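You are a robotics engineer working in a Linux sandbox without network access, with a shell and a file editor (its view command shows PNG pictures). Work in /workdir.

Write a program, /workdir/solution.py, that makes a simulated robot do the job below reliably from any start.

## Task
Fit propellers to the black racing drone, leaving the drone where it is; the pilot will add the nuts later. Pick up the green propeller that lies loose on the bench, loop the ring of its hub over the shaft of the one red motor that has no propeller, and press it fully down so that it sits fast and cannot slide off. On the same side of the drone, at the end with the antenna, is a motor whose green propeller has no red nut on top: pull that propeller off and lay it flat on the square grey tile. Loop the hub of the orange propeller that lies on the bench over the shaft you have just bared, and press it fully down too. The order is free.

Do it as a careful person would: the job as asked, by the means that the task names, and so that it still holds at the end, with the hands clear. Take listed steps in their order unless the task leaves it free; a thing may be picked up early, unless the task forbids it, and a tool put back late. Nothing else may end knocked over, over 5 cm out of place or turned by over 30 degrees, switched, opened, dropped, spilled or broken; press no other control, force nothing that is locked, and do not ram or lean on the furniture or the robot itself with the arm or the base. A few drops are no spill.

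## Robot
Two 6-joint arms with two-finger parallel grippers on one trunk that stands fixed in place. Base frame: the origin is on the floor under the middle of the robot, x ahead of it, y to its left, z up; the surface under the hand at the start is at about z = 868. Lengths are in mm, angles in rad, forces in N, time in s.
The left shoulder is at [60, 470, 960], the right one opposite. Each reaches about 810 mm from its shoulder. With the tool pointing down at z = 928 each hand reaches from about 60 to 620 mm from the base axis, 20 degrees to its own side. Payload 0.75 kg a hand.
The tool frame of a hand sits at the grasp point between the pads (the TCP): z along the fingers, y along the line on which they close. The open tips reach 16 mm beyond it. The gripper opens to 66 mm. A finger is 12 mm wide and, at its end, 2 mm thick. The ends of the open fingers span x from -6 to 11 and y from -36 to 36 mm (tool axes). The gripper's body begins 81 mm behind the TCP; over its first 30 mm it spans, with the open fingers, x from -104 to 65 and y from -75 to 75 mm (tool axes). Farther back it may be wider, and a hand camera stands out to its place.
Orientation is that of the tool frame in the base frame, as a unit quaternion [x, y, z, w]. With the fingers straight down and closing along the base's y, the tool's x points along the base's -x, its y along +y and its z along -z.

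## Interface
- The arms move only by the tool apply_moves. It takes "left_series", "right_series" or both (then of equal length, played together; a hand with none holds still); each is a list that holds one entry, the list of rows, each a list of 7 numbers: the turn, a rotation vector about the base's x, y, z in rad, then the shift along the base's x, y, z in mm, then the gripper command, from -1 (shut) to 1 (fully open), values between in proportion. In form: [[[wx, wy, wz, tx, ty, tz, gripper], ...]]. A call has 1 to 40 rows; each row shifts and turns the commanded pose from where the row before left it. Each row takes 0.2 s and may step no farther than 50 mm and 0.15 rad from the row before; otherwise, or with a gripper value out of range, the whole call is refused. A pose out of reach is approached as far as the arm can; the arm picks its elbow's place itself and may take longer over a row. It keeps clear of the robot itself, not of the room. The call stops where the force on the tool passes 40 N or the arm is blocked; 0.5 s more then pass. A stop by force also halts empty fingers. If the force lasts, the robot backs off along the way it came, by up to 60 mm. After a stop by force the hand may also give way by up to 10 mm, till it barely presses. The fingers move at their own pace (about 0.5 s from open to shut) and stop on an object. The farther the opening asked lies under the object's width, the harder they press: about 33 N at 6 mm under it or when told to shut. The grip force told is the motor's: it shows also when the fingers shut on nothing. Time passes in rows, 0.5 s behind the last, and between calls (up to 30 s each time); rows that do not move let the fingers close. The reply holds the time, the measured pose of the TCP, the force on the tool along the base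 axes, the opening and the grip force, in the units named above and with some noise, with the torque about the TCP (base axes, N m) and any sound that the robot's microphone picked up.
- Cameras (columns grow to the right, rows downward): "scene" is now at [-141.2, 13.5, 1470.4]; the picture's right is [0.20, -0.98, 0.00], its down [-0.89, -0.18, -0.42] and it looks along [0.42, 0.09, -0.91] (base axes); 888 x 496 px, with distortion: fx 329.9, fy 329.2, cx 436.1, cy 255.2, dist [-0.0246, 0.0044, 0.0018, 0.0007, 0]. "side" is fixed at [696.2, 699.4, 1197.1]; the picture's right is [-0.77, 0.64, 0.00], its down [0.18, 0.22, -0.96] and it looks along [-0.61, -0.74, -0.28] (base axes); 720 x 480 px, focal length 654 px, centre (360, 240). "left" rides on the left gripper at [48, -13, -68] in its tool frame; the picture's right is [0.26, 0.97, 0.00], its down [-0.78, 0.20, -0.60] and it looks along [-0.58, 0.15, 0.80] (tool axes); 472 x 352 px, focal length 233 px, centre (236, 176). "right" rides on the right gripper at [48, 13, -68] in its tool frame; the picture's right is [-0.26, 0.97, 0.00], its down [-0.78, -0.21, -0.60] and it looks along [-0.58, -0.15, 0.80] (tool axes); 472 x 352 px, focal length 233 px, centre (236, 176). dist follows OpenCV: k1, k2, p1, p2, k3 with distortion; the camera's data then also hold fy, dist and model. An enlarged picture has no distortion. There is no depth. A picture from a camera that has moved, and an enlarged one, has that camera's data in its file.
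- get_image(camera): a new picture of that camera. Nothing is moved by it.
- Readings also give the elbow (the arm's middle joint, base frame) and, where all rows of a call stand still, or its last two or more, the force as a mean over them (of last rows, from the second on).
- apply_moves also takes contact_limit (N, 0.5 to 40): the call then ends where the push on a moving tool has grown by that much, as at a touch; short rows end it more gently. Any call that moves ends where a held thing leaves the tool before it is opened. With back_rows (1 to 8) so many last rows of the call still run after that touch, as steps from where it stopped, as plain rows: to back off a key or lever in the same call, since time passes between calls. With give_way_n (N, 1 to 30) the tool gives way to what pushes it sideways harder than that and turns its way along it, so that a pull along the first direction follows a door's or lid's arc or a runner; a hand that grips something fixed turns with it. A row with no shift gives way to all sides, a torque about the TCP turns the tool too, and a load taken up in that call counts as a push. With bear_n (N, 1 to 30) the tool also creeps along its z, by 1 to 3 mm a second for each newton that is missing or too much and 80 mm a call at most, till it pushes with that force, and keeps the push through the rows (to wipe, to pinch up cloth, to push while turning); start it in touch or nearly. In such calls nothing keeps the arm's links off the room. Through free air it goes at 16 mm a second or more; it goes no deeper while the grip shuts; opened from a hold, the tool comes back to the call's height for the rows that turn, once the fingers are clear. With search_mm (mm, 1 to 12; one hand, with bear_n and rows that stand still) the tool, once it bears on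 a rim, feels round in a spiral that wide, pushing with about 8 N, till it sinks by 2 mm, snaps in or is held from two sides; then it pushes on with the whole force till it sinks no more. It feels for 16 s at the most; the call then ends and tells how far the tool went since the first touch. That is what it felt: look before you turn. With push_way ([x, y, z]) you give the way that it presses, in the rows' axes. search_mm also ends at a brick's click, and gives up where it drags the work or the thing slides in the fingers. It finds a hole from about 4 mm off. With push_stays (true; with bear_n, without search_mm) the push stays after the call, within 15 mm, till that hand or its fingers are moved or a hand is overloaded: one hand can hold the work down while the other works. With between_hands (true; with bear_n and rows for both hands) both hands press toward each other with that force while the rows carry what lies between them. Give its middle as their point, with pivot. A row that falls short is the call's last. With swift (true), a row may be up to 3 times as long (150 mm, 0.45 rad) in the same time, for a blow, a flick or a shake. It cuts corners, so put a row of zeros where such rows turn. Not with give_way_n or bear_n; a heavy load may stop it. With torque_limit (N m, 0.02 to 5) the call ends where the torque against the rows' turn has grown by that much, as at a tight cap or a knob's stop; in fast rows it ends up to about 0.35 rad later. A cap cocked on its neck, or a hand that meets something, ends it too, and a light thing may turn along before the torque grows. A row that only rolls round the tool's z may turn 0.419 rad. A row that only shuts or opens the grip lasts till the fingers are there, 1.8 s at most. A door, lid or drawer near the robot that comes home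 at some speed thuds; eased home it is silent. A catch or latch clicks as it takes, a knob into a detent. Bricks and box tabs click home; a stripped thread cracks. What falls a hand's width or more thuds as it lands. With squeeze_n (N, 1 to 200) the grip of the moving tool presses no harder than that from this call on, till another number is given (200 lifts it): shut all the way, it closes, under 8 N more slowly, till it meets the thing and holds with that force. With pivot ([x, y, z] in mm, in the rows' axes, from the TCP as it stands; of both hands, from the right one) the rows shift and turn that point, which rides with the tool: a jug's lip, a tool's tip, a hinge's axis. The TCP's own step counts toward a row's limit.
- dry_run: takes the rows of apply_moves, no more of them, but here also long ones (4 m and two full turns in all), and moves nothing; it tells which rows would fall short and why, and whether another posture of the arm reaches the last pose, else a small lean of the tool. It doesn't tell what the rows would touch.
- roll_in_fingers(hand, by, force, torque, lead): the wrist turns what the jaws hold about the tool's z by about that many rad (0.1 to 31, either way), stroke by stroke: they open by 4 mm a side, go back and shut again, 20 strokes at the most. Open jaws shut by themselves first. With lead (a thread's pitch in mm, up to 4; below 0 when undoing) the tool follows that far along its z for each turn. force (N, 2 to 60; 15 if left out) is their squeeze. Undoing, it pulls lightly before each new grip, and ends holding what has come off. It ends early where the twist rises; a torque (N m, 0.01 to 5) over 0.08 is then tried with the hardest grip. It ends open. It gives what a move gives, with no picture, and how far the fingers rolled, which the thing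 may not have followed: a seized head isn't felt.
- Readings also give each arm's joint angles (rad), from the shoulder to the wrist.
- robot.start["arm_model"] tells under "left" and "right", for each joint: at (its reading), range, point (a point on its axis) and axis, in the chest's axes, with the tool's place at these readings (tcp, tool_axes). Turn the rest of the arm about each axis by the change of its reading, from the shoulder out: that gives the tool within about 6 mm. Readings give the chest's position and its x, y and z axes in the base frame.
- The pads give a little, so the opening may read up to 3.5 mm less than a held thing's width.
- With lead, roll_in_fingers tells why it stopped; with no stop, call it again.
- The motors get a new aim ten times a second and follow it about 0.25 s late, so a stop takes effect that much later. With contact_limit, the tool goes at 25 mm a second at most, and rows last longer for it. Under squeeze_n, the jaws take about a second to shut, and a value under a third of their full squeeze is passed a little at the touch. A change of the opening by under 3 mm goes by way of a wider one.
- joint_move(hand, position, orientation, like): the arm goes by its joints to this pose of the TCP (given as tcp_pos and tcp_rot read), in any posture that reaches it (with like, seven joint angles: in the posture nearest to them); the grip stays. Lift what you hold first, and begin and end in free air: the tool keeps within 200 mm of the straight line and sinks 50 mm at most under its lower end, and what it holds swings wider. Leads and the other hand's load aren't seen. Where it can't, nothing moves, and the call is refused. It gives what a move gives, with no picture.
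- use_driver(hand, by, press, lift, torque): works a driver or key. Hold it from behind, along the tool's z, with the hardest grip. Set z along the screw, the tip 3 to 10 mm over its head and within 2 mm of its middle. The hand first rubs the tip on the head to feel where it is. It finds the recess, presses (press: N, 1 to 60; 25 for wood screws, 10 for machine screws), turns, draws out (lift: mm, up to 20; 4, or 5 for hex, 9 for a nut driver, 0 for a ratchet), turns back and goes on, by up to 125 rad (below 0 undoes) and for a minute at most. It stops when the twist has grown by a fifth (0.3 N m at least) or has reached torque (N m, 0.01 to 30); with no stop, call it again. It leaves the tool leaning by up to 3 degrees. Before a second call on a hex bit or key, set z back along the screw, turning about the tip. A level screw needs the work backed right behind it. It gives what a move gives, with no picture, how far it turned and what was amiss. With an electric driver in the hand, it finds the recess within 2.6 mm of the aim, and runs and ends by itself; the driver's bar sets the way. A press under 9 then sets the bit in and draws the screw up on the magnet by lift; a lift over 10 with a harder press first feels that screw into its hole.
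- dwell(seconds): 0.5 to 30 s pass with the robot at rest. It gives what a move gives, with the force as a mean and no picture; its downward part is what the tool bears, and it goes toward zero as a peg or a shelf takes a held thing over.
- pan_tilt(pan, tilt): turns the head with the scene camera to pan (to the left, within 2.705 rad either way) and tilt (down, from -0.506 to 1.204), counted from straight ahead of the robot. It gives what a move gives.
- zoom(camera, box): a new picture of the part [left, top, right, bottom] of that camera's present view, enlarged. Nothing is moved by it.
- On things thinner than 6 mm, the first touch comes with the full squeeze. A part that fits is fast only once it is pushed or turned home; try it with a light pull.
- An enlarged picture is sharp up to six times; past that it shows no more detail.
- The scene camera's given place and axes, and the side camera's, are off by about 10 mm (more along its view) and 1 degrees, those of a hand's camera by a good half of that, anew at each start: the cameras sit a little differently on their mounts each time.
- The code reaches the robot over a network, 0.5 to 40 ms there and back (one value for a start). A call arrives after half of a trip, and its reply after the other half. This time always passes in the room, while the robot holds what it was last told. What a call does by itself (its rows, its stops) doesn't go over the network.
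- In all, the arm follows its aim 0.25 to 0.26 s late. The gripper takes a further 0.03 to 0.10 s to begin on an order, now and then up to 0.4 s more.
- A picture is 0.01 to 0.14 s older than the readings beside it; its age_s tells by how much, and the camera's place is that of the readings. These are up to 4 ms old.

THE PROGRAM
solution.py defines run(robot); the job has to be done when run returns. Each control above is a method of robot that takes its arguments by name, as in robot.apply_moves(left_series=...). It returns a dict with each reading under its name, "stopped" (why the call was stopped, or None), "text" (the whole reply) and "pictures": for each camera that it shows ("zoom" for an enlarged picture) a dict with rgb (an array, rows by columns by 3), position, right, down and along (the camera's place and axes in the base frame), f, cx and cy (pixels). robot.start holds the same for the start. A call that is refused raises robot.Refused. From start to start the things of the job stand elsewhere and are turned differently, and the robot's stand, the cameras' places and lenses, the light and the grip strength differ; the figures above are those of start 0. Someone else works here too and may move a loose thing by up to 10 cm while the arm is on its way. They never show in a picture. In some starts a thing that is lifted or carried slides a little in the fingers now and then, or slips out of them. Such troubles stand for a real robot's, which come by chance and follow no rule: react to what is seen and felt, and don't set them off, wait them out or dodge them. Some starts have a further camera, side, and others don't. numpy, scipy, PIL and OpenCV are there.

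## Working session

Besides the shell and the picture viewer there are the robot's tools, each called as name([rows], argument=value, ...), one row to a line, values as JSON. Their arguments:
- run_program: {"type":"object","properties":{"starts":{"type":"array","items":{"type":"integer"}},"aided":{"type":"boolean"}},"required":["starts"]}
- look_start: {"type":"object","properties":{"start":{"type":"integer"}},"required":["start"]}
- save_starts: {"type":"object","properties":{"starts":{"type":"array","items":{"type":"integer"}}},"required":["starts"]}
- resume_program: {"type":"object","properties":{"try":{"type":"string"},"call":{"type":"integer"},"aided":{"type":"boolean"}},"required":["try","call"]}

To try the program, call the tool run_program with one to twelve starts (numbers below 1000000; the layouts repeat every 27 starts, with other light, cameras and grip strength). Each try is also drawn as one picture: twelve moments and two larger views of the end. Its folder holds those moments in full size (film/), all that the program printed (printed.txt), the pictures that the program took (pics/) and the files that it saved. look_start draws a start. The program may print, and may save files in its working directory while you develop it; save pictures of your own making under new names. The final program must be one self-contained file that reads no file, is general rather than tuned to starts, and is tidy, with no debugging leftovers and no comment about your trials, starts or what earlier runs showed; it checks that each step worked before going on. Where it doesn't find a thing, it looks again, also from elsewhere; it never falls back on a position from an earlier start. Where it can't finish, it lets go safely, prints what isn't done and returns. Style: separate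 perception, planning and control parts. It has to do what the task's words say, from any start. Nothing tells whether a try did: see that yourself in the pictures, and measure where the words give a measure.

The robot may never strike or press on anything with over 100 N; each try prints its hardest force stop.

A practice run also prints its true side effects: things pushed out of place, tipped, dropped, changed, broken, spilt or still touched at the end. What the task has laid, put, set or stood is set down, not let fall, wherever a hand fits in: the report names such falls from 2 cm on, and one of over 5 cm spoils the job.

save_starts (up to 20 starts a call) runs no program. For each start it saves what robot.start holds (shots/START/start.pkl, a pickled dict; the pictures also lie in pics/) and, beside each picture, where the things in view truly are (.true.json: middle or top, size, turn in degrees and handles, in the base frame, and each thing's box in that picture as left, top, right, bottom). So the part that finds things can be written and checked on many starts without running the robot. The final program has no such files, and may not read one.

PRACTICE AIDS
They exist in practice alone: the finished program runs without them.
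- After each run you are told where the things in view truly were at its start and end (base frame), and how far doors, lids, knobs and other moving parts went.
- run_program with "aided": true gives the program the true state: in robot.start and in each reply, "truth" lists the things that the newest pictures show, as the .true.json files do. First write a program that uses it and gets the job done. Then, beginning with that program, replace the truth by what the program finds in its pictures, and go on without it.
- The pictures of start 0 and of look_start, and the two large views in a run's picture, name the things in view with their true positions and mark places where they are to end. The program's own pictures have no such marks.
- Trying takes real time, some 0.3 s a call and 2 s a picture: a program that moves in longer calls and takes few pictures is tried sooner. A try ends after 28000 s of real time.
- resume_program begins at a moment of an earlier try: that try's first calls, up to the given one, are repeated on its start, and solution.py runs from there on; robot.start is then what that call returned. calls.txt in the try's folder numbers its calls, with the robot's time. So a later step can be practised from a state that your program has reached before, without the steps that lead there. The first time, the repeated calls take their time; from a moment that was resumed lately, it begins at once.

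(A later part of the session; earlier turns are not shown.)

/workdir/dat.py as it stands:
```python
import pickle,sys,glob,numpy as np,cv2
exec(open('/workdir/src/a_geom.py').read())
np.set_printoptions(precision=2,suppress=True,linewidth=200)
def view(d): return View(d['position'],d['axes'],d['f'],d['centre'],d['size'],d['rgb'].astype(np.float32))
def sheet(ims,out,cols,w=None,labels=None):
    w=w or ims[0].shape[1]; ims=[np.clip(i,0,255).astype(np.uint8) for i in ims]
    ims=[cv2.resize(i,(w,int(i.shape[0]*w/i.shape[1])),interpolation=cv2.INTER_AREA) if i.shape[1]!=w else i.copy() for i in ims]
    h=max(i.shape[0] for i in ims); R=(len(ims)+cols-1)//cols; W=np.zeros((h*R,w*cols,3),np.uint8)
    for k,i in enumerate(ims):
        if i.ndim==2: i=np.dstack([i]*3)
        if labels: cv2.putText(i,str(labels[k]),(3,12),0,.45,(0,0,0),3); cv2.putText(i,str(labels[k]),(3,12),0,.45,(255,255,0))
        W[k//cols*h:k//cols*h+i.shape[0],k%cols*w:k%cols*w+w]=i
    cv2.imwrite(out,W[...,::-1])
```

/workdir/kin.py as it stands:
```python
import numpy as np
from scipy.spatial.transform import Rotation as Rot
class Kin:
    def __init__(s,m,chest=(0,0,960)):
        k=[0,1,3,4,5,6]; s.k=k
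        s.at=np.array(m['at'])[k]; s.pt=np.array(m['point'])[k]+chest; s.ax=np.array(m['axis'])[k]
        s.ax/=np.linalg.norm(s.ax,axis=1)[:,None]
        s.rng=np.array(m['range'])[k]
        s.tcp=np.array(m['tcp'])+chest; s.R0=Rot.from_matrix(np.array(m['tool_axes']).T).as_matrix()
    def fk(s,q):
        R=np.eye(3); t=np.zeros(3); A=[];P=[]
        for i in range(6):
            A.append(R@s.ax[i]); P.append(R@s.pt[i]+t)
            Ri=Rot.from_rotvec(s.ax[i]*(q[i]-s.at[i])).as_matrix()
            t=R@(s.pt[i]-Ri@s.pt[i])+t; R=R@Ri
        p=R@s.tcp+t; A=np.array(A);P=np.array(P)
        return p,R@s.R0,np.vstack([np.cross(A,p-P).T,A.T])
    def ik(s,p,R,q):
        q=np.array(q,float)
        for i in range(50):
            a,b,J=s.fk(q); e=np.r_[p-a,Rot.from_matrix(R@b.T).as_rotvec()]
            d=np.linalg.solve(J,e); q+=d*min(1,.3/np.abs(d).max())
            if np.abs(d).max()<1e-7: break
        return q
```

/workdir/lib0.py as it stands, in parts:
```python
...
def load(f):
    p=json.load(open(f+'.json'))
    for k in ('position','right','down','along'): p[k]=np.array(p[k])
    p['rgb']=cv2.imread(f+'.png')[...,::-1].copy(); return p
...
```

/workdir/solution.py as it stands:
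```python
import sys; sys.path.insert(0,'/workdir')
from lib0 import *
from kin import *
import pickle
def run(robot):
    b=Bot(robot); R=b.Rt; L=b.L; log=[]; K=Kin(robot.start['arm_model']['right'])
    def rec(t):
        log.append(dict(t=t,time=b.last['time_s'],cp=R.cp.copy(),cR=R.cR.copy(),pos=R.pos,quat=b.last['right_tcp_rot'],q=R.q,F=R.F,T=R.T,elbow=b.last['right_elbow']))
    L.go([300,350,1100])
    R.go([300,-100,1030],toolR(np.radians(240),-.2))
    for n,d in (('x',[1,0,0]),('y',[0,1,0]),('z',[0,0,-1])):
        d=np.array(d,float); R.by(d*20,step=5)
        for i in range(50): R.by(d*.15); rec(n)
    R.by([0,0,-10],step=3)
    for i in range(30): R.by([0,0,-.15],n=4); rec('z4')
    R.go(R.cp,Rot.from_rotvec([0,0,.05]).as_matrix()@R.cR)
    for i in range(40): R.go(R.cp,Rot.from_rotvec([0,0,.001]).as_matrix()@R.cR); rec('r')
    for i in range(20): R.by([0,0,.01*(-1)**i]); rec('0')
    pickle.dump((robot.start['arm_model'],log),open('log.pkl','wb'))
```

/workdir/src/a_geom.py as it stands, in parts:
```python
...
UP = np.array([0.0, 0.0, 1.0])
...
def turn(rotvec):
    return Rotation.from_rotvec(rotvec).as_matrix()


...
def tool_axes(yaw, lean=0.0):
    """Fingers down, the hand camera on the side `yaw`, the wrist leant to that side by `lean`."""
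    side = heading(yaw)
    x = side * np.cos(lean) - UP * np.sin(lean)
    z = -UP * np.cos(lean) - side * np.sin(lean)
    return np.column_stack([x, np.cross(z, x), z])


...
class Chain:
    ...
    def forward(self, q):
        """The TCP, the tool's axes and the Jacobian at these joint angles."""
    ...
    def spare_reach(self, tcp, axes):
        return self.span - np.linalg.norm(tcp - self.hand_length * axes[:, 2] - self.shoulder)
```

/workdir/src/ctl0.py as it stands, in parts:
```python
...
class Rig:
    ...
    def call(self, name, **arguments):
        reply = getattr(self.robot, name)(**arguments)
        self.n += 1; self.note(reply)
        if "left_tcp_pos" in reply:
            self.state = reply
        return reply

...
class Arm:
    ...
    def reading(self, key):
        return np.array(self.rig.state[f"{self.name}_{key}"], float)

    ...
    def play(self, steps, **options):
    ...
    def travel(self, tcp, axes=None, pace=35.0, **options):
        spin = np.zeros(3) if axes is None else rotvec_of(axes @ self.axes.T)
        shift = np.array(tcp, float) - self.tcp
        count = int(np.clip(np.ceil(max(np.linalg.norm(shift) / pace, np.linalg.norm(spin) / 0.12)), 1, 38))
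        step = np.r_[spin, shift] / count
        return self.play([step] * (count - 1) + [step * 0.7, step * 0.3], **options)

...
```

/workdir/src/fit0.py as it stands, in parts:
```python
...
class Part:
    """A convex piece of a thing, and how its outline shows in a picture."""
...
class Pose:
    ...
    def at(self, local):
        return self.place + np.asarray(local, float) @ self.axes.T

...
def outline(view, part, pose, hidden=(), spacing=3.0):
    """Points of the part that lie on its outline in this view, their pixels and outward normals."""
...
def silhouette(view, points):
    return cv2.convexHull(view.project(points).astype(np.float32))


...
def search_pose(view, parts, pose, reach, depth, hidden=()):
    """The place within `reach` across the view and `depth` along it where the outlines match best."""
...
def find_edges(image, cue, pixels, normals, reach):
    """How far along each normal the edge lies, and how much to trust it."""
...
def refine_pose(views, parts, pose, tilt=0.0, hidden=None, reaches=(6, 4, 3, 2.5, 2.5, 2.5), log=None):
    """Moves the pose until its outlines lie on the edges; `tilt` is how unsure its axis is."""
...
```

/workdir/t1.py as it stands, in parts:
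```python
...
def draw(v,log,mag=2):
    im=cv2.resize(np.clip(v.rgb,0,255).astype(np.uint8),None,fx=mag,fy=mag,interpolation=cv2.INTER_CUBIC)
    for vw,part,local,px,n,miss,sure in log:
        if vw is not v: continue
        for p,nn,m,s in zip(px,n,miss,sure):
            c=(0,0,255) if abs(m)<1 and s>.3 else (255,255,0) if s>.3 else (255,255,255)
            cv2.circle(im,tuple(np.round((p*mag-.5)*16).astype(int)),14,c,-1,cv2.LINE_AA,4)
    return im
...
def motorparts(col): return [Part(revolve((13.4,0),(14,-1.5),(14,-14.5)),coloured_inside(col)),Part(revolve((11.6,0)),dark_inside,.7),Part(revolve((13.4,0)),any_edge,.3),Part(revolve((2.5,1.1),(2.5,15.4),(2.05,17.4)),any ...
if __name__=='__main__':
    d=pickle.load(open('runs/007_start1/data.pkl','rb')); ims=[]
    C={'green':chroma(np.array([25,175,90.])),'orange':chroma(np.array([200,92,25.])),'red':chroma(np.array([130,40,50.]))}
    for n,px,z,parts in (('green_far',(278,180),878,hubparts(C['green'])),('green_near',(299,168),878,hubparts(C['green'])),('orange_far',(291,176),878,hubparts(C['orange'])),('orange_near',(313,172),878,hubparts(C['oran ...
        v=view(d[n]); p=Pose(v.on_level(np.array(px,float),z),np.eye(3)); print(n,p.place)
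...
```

View /workdir/v/a.png

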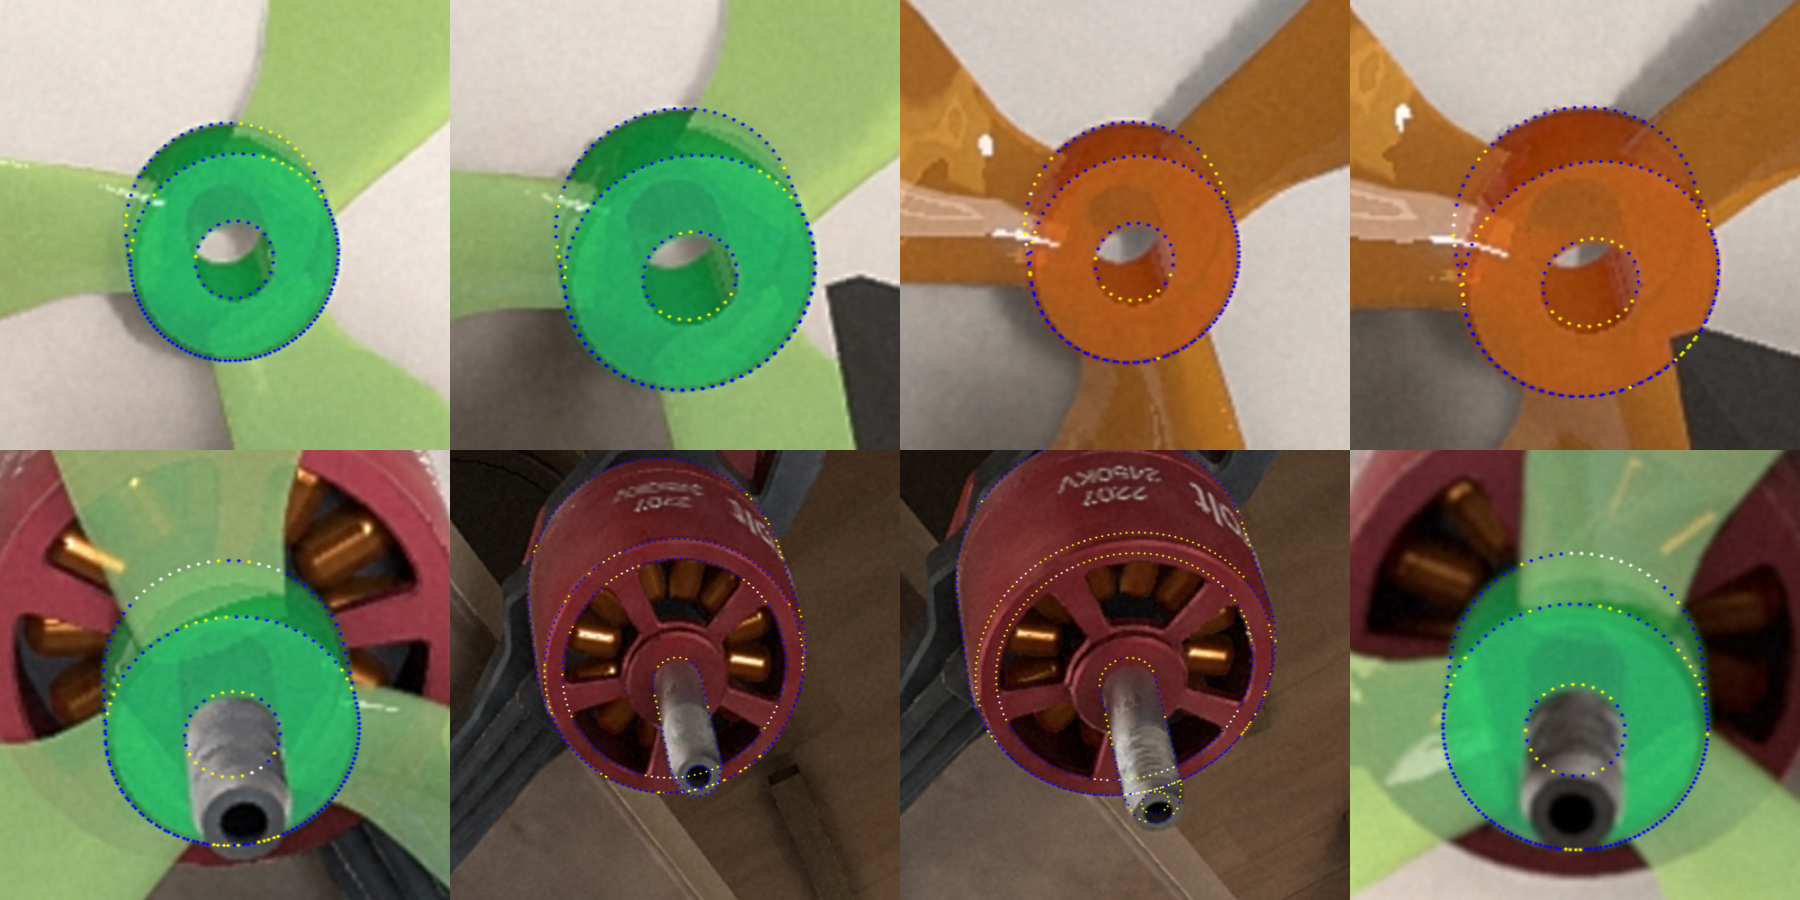

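```bash
cd /workdir; cat > src/exp1.py <<'E'
import pickle
np.set_printoptions(precision=2,suppress=True,linewidth=200)
def torques(arm):
    _,R,J=arm.chain.forward(arm.joints)
    Jw=J[:3]+np.cross(J[3:].T,-arm.chain.hand_length*R[:,2]).T
    return Jw.T@arm.force/1000+J[3:].T@arm.reading('wrist_torque'),J
K=np.array([130.,150,330,25,110,20]); MID=np.array([0,.8,.25,0,0,0])
def solve(arm,miss,play,creep):
    tau,J=torques(arm); lead=-(tau-MID)/K; inv=np.linalg.pinv(J)[:,:3]
    lead=np.clip(lead,-play,play); lead[[0,3,5]]*=.5
    cmd=np.zeros(3)
    for _ in range(300):
        l=lead+inv@cmd; p=play*(1-creep)
        dq=l-np.clip(l,-p,p)
        m=miss-J[:3]@dq
        if np.linalg.norm(m)<.1: break
        cmd+=.3*m/max(np.linalg.norm(m),.5)*max(.5,np.linalg.norm(m))
    return cmd,J
PL=np.array([3,19,6,5,3.5,4])*1e-3
def A(arm,miss): return [np.r_[0,0,0,miss]]+[np.zeros(6)]*6
def B(arm,miss):
    cmd,J=solve(arm,miss,PL,np.array([1,0,1,0,1,0])); d=np.r_[0,0,0,J[:3]@np.array([2.5,0,4.5,0,-4.5,0])*1e-3]; z=np.zeros(6)
    return [np.r_[0,0,0,cmd]+d,z,-2*d,z,d,z,z]
def C(arm,miss):
    cmd,J=solve(arm,miss,PL,np.array([.6,0,.6,0,.6,0])); return [np.r_[0,0,0,cmd]]+[np.zeros(6)]*6
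def D(arm,miss):
    cmd,J=solve(arm,miss,PL,np.array([.4,0,.4,0,.4,0])); return [np.r_[0,0,0,cmd]/4]*4+[np.zeros(6)]*2
def run(robot):
    rig=Rig(robot); L,R=rig.left,rig.right; out=[]
    L.travel([330,330,1120]); rng=np.random.default_rng(0)
    for name,p,ax in (('near',[350,-200,990],tool_axes(4.2)),('far',[230,120,990],tool_axes(4.4,.5))):
        R.travel([300,-50,1020],ax)
        for f in (A,B,C,D):
            R.travel(p+15*UP,ax); R.travel(p,pace=5); rig.call('dwell',seconds=2); T=R.tcp; E=[]
            for k in range(7):
                T=T+np.r_[rng.uniform(-2,2,2),rng.uniform(-3,0)]; e=[]
                for i in range(5):
                    r=R.play(f(R,T-R.tcp)); e.append(T-R.tcp)
                    if r['stopped']: print('STOP',r['stopped'])
                rig.call('dwell',seconds=2); e.append(T-R.tcp); E.append(e)
            E=np.array(E); print(name,f.__name__,'lateral',np.sqrt((E[...,:2]**2).sum(-1).mean(0)),'z',np.sqrt((E[...,2]**2).mean(0)),'spare',R.chain.spare_reach(R.tcp,R.axes))
E
cat src/a_geom.py src/ctl0.py src/exp1.py > solution.py
```

```text
(no output)
```

run_program(starts=[3], aided=true)

```text
start 3: the program ran to its end; ended at 720 s after 363 calls; force stops 0; side effects: none; picture: runs/009_start3/film.png
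truly, at the start (base frame, mm): front left motor middle [233.0, 89.0, 889.0], turned to -0.0 degrees (shut 0.0, open 360.0); rear left propeller middle [360.0, -25.0, 901.0], turned -90.0 degrees; fireproof tile middle [349.0, 375.0, 871.0], turned -90.0 degrees; rear left motor middle [348.0, -30.0, 889.0], turned to -0.0 degrees (shut 0.0, open 360.0); front left propeller middle [355.0, -172.0, 873.0], turned -30.0 degrees; racing drone middle [371.0, 99.0, 887.0], turned -135.0 degrees; drone antenna middle [454.0, 41.0, 940.0], turned -135.0 degrees; anticlockwise spare propeller middle [389.0, -285.0, 873.0], turned -90.0 degrees; front right propeller nut middle [407.0, 244.0, 905.0], turned -85.0 degrees; front right propeller middle [400.0, 255.0, 899.0], turned -85.0 degrees; front right motor middle [395.0, 239.0, 890.0], turned to -0.0 degrees (shut 0.0, open 360.0); drone battery socket middle [446.0, 11.0, 889.0], turned to -0.0 degrees (shut 0.0, open 25.0); plywood strip middle [502.0, -133.0, 877.0], turned -117.0 degrees; rear right propeller nut middle [498.0, 112.0, 908.0], turned -90.0 degrees; rear right propeller middle [497.0, 98.0, 901.0], turned -90.0 degrees; rear right motor middle [498.0, 112.0, 889.0], turned to -0.0 degrees (shut 0.0, open 360.0)
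truly, at the end (base frame, mm): front left motor middle [233.0, 89.0, 889.0], turned to -0.0 degrees (shut 0.0, open 360.0); rear left propeller middle [360.0, -25.0, 901.0], turned -90.0 degrees; fireproof tile middle [349.0, 375.0, 871.0], turned -90.0 degrees; rear left motor middle [348.0, -30.0, 889.0], turned to -0.0 degrees (shut 0.0, open 360.0); racing drone middle [371.0, 99.0, 887.0], turned -135.0 degrees; front right motor middle [395.0, 239.0, 890.0], turned to -0.0 degrees (shut 0.0, open 360.0); front right propeller middle [400.0, 255.0, 899.0], turned -85.0 degrees; front right propeller nut middle [407.0, 244.0, 905.0], turned -85.0 degrees; drone antenna middle [454.0, 41.0, 940.0], turned -135.0 degrees; drone battery socket middle [446.0, 11.0, 889.0], turned to -0.0 degrees (shut 0.0, open 25.0); rear right propeller nut middle [498.0, 112.0, 908.0], turned -90.0 degrees; rear right propeller middle [497.0, 98.0, 901.0], turned -90.0 degrees; rear right motor middle [498.0, 112.0, 889.0], turned to -0.0 degrees (shut 0.0, open 360.0); pencil middle [470.0, 460.0, 872.0], turned -30.0 degrees; tape wad middle [535.0, 152.0, 871.0], turned -90.0 degrees; front left propeller middle [355.0, -172.0, 873.0], turned -30.0 degrees
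truly, parts that move: front left motor turns from 0 (shut) to 360 (open) degrees: -0 at the start, -0 to -0 on the way, -0 at the end; rear left motor turns from 0 (shut) to 360 (open) degrees: -0 at the start, -0 to -0 on the way, -0 at the end; front right motor turns from 0 (shut) to 360 (open) degrees: -0 at the start, -0 to -0 on the way, -0 at the end; drone battery socket turns from 0 (shut) to 25 (open) degrees: -0 at the start, -0 to -0 on the way, -0 at the end; rear right motor turns from 0 (shut) to 360 (open) degrees: -0 at the start, -0 to -0 on the way, -0 at the end
near A lateral [1.11 0.54 0.5  0.82 1.01 0.81] z [1.17 1.31 1.45 1.28 0.79 0.83] spare 153.52891727067447
near B lateral [0.72 0.56 0.47 0.46 0.49 0.52] z [0.72 0.75 0.57 0.52 0.53 0.57] spare 147.55764621452118
near C lateral [1.   0.59 0.57 0.54 0.42 0.5 ] z [1.29 0.61 0.4  0.27 0.2  0.31] spare 152.05958878774072
near D lateral [0.81 0.47 0.46 0.47 0.42 0.51] z [0.74 0.56 0.24 0.16 0.15 0.31] spare 145.6242089550479
far A lateral [1.55 0.69 0.69 0.51 0.51 0.49] z [3.05 2.06 1.85 1.62 1.77 1.86] spare 44.4298587237264
far B lateral [0.77 0.48 0.58 0.66 0.61 0.67] z [1.33 0.89 0.77 0.42 0.67 0.77] spare 46.15248445024304
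far C lateral [0.68 0.57 0.52 0.53 0.45 0.34] z [1.15 0.59 0.55 0.46 0.45 0.93] spare 50.62541825218909
far D lateral [0.92 0.6  0.57 0.54 0.55 0.69] z [1.05 0.99 0.76 0.65 0.78 0.84] spare 50.095734742090826
```

```bash
cd /workdir; cat > t2.py <<'E'
from t1 import *
def fingers(w,g,h=14):
    a,t,k1,k2,ky=g; P=[]
    for s in (1,-1):
        pts=[(x,s*(w/2+y),16) for x in (-a,a) for y in (0,t)]+[(x,s*(w/2+y),16-h) for x in (-a-k2*h,a+k1*h) for y in (0,t+ky*h)]
        P.append(Part(np.array(pts,float),dark_inside,1,lambda l:l[:,2]>16-h+.5))
    return P
if __name__=='__main__':
    d=pickle.load(open('runs/007_start1/data.pkl','rb')); g=np.array([1.7,2,.25,.25,.5]); ims=[]
    def loc(n):
        e=d[n]; v=view(e); return replace(v,position=(v.position-e['tcp'])@e['tool'],axes=e['tool'].T@v.axes),float(e['width'])
    for names in (('green_wide','green_tips','green_near','orange_near','orange_tips'),('lrear_wide','lrear_tips','lrear_near','ltile_near','ltile_tips')):
        V=[loc(n) for n in names]; off=search_pose(V[0][0],fingers(V[0][1],g),Pose(np.zeros(3),np.eye(3)),9,8).place; print(off)
        x=np.r_[off,g,0,0,0,0]
        for reach in (8,8,5,4,3,3,2):
            data=[]
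            for v,w in V:
                im=cv2.GaussianBlur(v.rgb,(0,0),.8)
                for k,part in enumerate(fingers(w+x[8],x[3:8])):
                    pose=Pose(x[:3],turn(x[9:]*.01)); l,px,n=outline(v,part,pose)
                    if not len(l): continue
                    m,s=find_edges(im,dark_inside,px,n,reach); data.append((v,w,k,px+m[:,None]*n,s))
            def res(x):
                r=[]
                for v,w,k,P,s in data:
                    poly=silhouette(v,Pose(x[:3],turn(x[9:]*.01)).at(fingers(w+x[8],x[3:8],20)[k].points))
                    r.append(s*[cv2.pointPolygonTest(poly,tuple(p),True) for p in P.tolist()])
                return np.r_[np.concatenate(r),x[8]*3,x[9:]*1.]
            x=optimize.least_squares(res,x,loss='cauchy',f_scale=.2*reach,jac=lambda x:np.column_stack([(res(x+e*.01)-res(x-e*.01))/.02 for e in np.eye(12)])).x
        print(np.round(x,3).tolist(),np.median(abs(res(x))))
        for v,w in V[1:3]:
            log=[]; refine_pose([v],fingers(w+x[8],x[3:8]),Pose(x[:3],turn(x[9:]*.01)),0,reaches=(2,),log=log); ims.append(draw(v,log))
    sheet(ims,'v/a.png',2)
E
python3 t2.py
```

```text
[0.56 2.17 4.14]
[-1.776, 2.566, 4.67, 5.046, 1.637, 0.242, 0.112, 0.345, 0.021, 0.926, 0.073, 0.32] 0.37613342126606325
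[-0.73 -3.32  6.75]
[-2.353, -3.424, 5.386, 5.058, 1.255, 0.209, 0.167, 0.41, 0.525, -0.841, 0.054, -0.322] 0.4313104142830779
```

View /workdir/v/a.png

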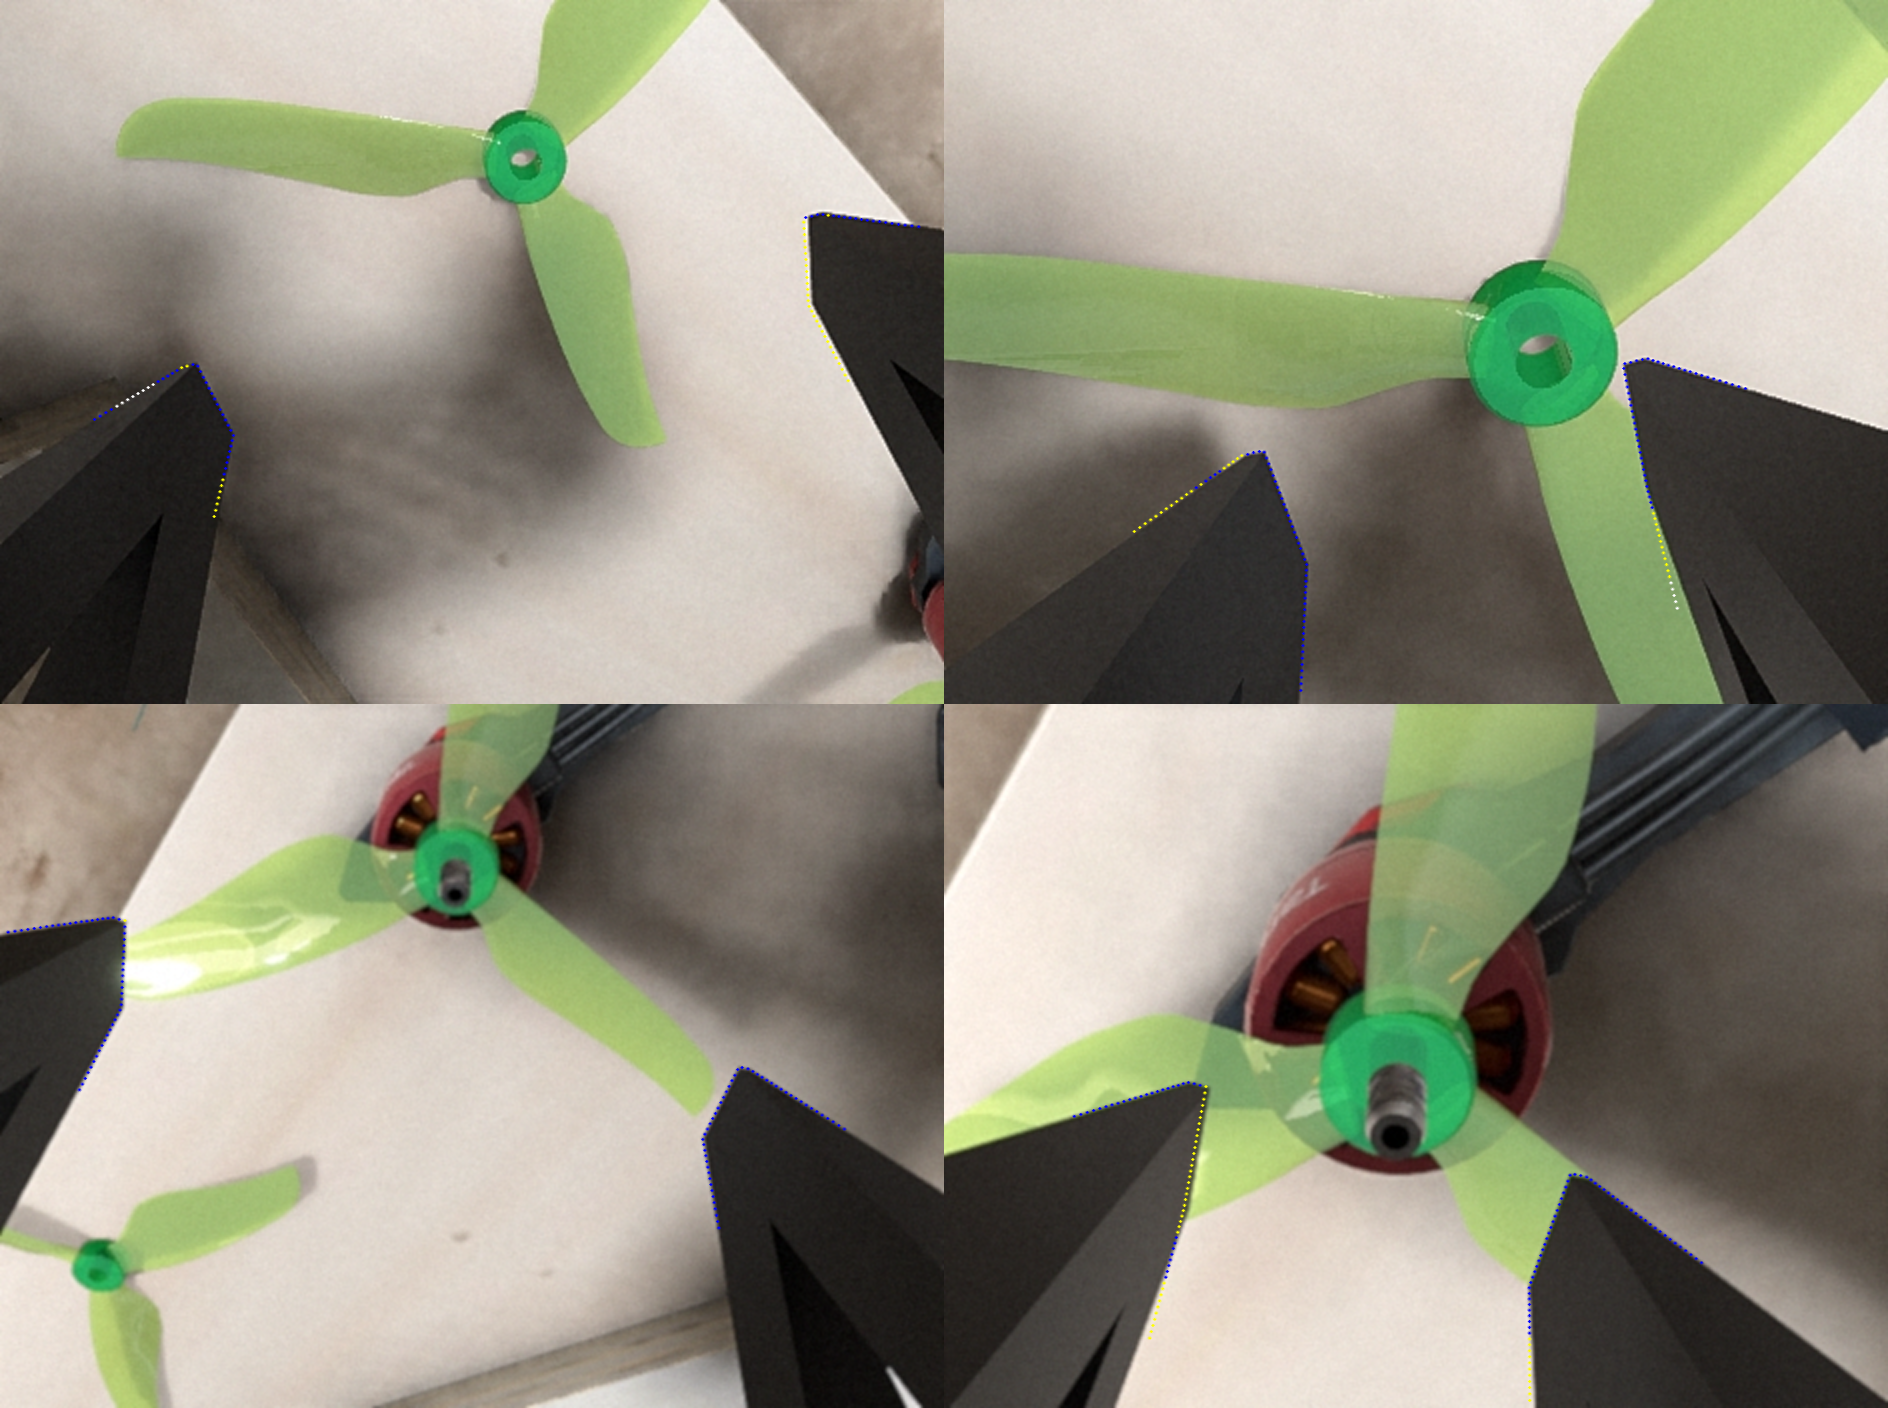

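```bash
cd /workdir && ls -la . src runs && cat src/a_geom.py
```

```text
.:
total 100
drwxr-xr-x  9 agent agent  4096 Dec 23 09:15 .
drwxr-xr-x 22 root  root   4096 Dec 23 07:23 ..
drwxr-xr-x  2 agent agent  4096 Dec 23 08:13 __pycache__
-rw-r--r--  1 agent agent   820 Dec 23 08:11 an1.py
-rw-r--r--  1 agent agent  1513 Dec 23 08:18 an2.py
-rw-r--r--  1 agent agent  1031 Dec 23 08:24 an3.py
-rw-r--r--  1 agent agent   561 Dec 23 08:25 an4.py
-rw-r--r--  1 agent agent   902 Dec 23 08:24 dat.py
-rw-r--r--  1 agent agent  1086 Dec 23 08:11 kin.py
-rw-r--r--  1 agent agent   630 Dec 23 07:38 lay.py
-rw-r--r--  1 agent agent  4275 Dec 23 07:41 lib0.py
-rw-r--r--  1 agent agent   653 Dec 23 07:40 mont.py
drwxr-xr-x  2 agent agent  4096 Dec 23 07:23 pics
-rw-r--r--  1 agent agent   700 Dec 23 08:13 plot.py
drwxr-xr-x  9 agent agent  4096 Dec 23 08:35 runs
drwxr-xr-x 42 agent agent  4096 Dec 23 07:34 shots
-rw-r--r--  1 agent agent 11510 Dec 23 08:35 solution.py
drwxr-xr-x  2 agent agent  4096 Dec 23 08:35 src
drwxr-xr-x  3 agent agent  4096 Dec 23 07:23 start0
-rw-r--r--  1 agent agent  2344 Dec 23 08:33 t1.py
-rw-r--r--  1 agent agent  2082 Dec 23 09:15 t2.py
drwxr-xr-x  2 agent agent  4096 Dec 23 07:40 v

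runs:
total 36
drwxr-xr-x 9 agent agent 4096 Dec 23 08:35 .
drwxr-xr-x 9 agent agent 4096 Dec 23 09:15 ..
drwxr-xr-x 4 agent agent 4096 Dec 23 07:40 003_start0
drwxr-xr-x 4 agent agent 4096 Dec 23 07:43 004_start0
drwxr-xr-x 4 agent agent 4096 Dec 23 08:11 005_start0
drwxr-xr-x 4 agent agent 4096 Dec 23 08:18 006_start1
drwxr-xr-x 4 agent agent 4096 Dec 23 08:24 007_start1
drwxr-xr-x 4 agent agent 4096 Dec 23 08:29 008_start2
drwxr-xr-x 4 agent agent 4096 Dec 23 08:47 009_start3

src:
total 40
drwxr-xr-x 2 agent agent 4096 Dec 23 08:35 .
drwxr-xr-x 9 agent agent 4096 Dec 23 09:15 ..
-rw-r--r-- 1 agent agent 4569 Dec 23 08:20 a_geom.py
-rw-r--r-- 1 agent agent 2374 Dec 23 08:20 collect.py
-rw-r--r-- 1 agent agent 4759 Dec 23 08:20 ctl0.py
-rw-r--r-- 1 agent agent 2182 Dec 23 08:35 exp1.py
-rw-r--r-- 1 agent agent 7343 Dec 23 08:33 fit0.py
import itertools
from dataclasses import dataclass, replace

import cv2
import numpy as np
from scipy import ndimage, optimize
from scipy.spatial.transform import Rotation

# ======================================================================
# Geometry (mm, rad, N)
# ======================================================================

UP = np.array([0.0, 0.0, 1.0])


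class Trouble(Exception):
    """A step did not work out."""


def unit(v):
    return v / np.linalg.norm(v, axis=-1, keepdims=True)


def heading(angle):
    """The level unit vector(s) at this angle from the base's x."""
    return np.stack([np.cos(angle), np.sin(angle), np.zeros_like(angle, float)], -1)


def bearing(v):
    return np.arctan2(v[1], v[0])


def wrap(angle, period=2 * np.pi):
    return (angle + period / 2) % period - period / 2


def turn(rotvec):
    return Rotation.from_rotvec(rotvec).as_matrix()


def rotvec_of(matrix):
    return Rotation.from_matrix(matrix).as_rotvec()


def turn_between(a, b):
    """The smallest rotation that takes the unit vector a to b."""
    axis = np.cross(a, b)
    return turn(axis / np.sinc(np.arctan2(np.linalg.norm(axis), a @ b) / np.pi))


def angle_between(a, b):
    return np.arctan2(np.linalg.norm(np.cross(a, b)), a @ b)


def tool_axes(yaw, lean=0.0):
    """Fingers down, the hand camera on the side `yaw`, the wrist leant to that side by `lean`."""
    side = heading(yaw)
    x = side * np.cos(lean) - UP * np.sin(lean)
    z = -UP * np.cos(lean) - side * np.sin(lean)
    return np.column_stack([x, np.cross(z, x), z])


@dataclass
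class View:
    """A pinhole camera, with the picture that it took if there is one."""
    position: np.ndarray
    axes: np.ndarray        # columns: right, down, along
    f: float
    centre: np.ndarray
    size: np.ndarray
    rgb: np.ndarray = None

    @classmethod
    def of(cls, picture):
        axes = np.column_stack([picture[k] for k in ("right", "down", "along")])
        rgb = np.asarray(picture["rgb"], np.float32)
        return cls(np.array(picture["position"], float), Rotation.from_matrix(axes).as_matrix(),
                   picture["f"], np.array([picture["cx"], picture["cy"]]),
                   np.array(rgb.shape[1::-1]), rgb)

    def project(self, points):
        local = (points - self.position) @ self.axes
        return self.centre + self.f * local[..., :2] / np.maximum(local[..., 2:], 1.0)

    def ray(self, pixels):
        flat = (np.asarray(pixels) - self.centre) / self.f
        return np.concatenate([flat, np.ones_like(flat[..., :1])], -1) @ self.axes.T

    def on_level(self, pixels, z):
        ray = self.ray(pixels)
        return self.position + ray * (z - self.position[2]) / ray[..., 2:]

    def scale(self, point):
        """Pixels per mm at this point."""
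        return self.f / ((point - self.position) @ self.axes[:, 2])

    def shows(self, pixels, margin=0.0):
        return np.all((pixels >= margin) & (pixels <= self.size - margin), -1)


class Chain:
    """The kinematics of one arm."""

    def __init__(self, model, chest, chest_axes):
        self.used = [i for i, (low, high) in enumerate(model["range"]) if high > low]
        axes = np.array(chest_axes, float)
        self.zero = np.array(model["at"])[self.used]
        self.limits = np.array(model["range"])[self.used]
        self.points = np.array(model["point"])[self.used] @ axes + chest
        self.axes = unit(np.array(model["axis"])[self.used] @ axes)
        self.tcp = np.array(model["tcp"]) @ axes + chest
        self.tool = Rotation.from_matrix((np.array(model["tool_axes"]) @ axes).T).as_matrix()
        self.shoulder, elbow, wrist = self.points[[1, 2, 4]]
        self.span = np.linalg.norm(elbow - self.shoulder) + np.linalg.norm(wrist - elbow)
        self.hand_length = np.linalg.norm(self.tcp - wrist)

    def forward(self, q):
        """The TCP, the tool's axes and the Jacobian at these joint angles."""
        rot, shift, axes, points = np.eye(3), np.zeros(3), [], []
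        for axis, point, angle in zip(self.axes, self.points, q - self.zero):
            axes.append(rot @ axis)
            points.append(rot @ point + shift)
            step = turn(axis * angle)
            shift = shift + rot @ (point - step @ point)
            rot = rot @ step
        tcp, axes = rot @ self.tcp + shift, np.array(axes)
        return tcp, rot @ self.tool, np.vstack([np.cross(axes, tcp - points).T, axes.T])

    def spare_reach(self, tcp, axes):
        return self.span - np.linalg.norm(tcp - self.hand_length * axes[:, 2] - self.shoulder)
```

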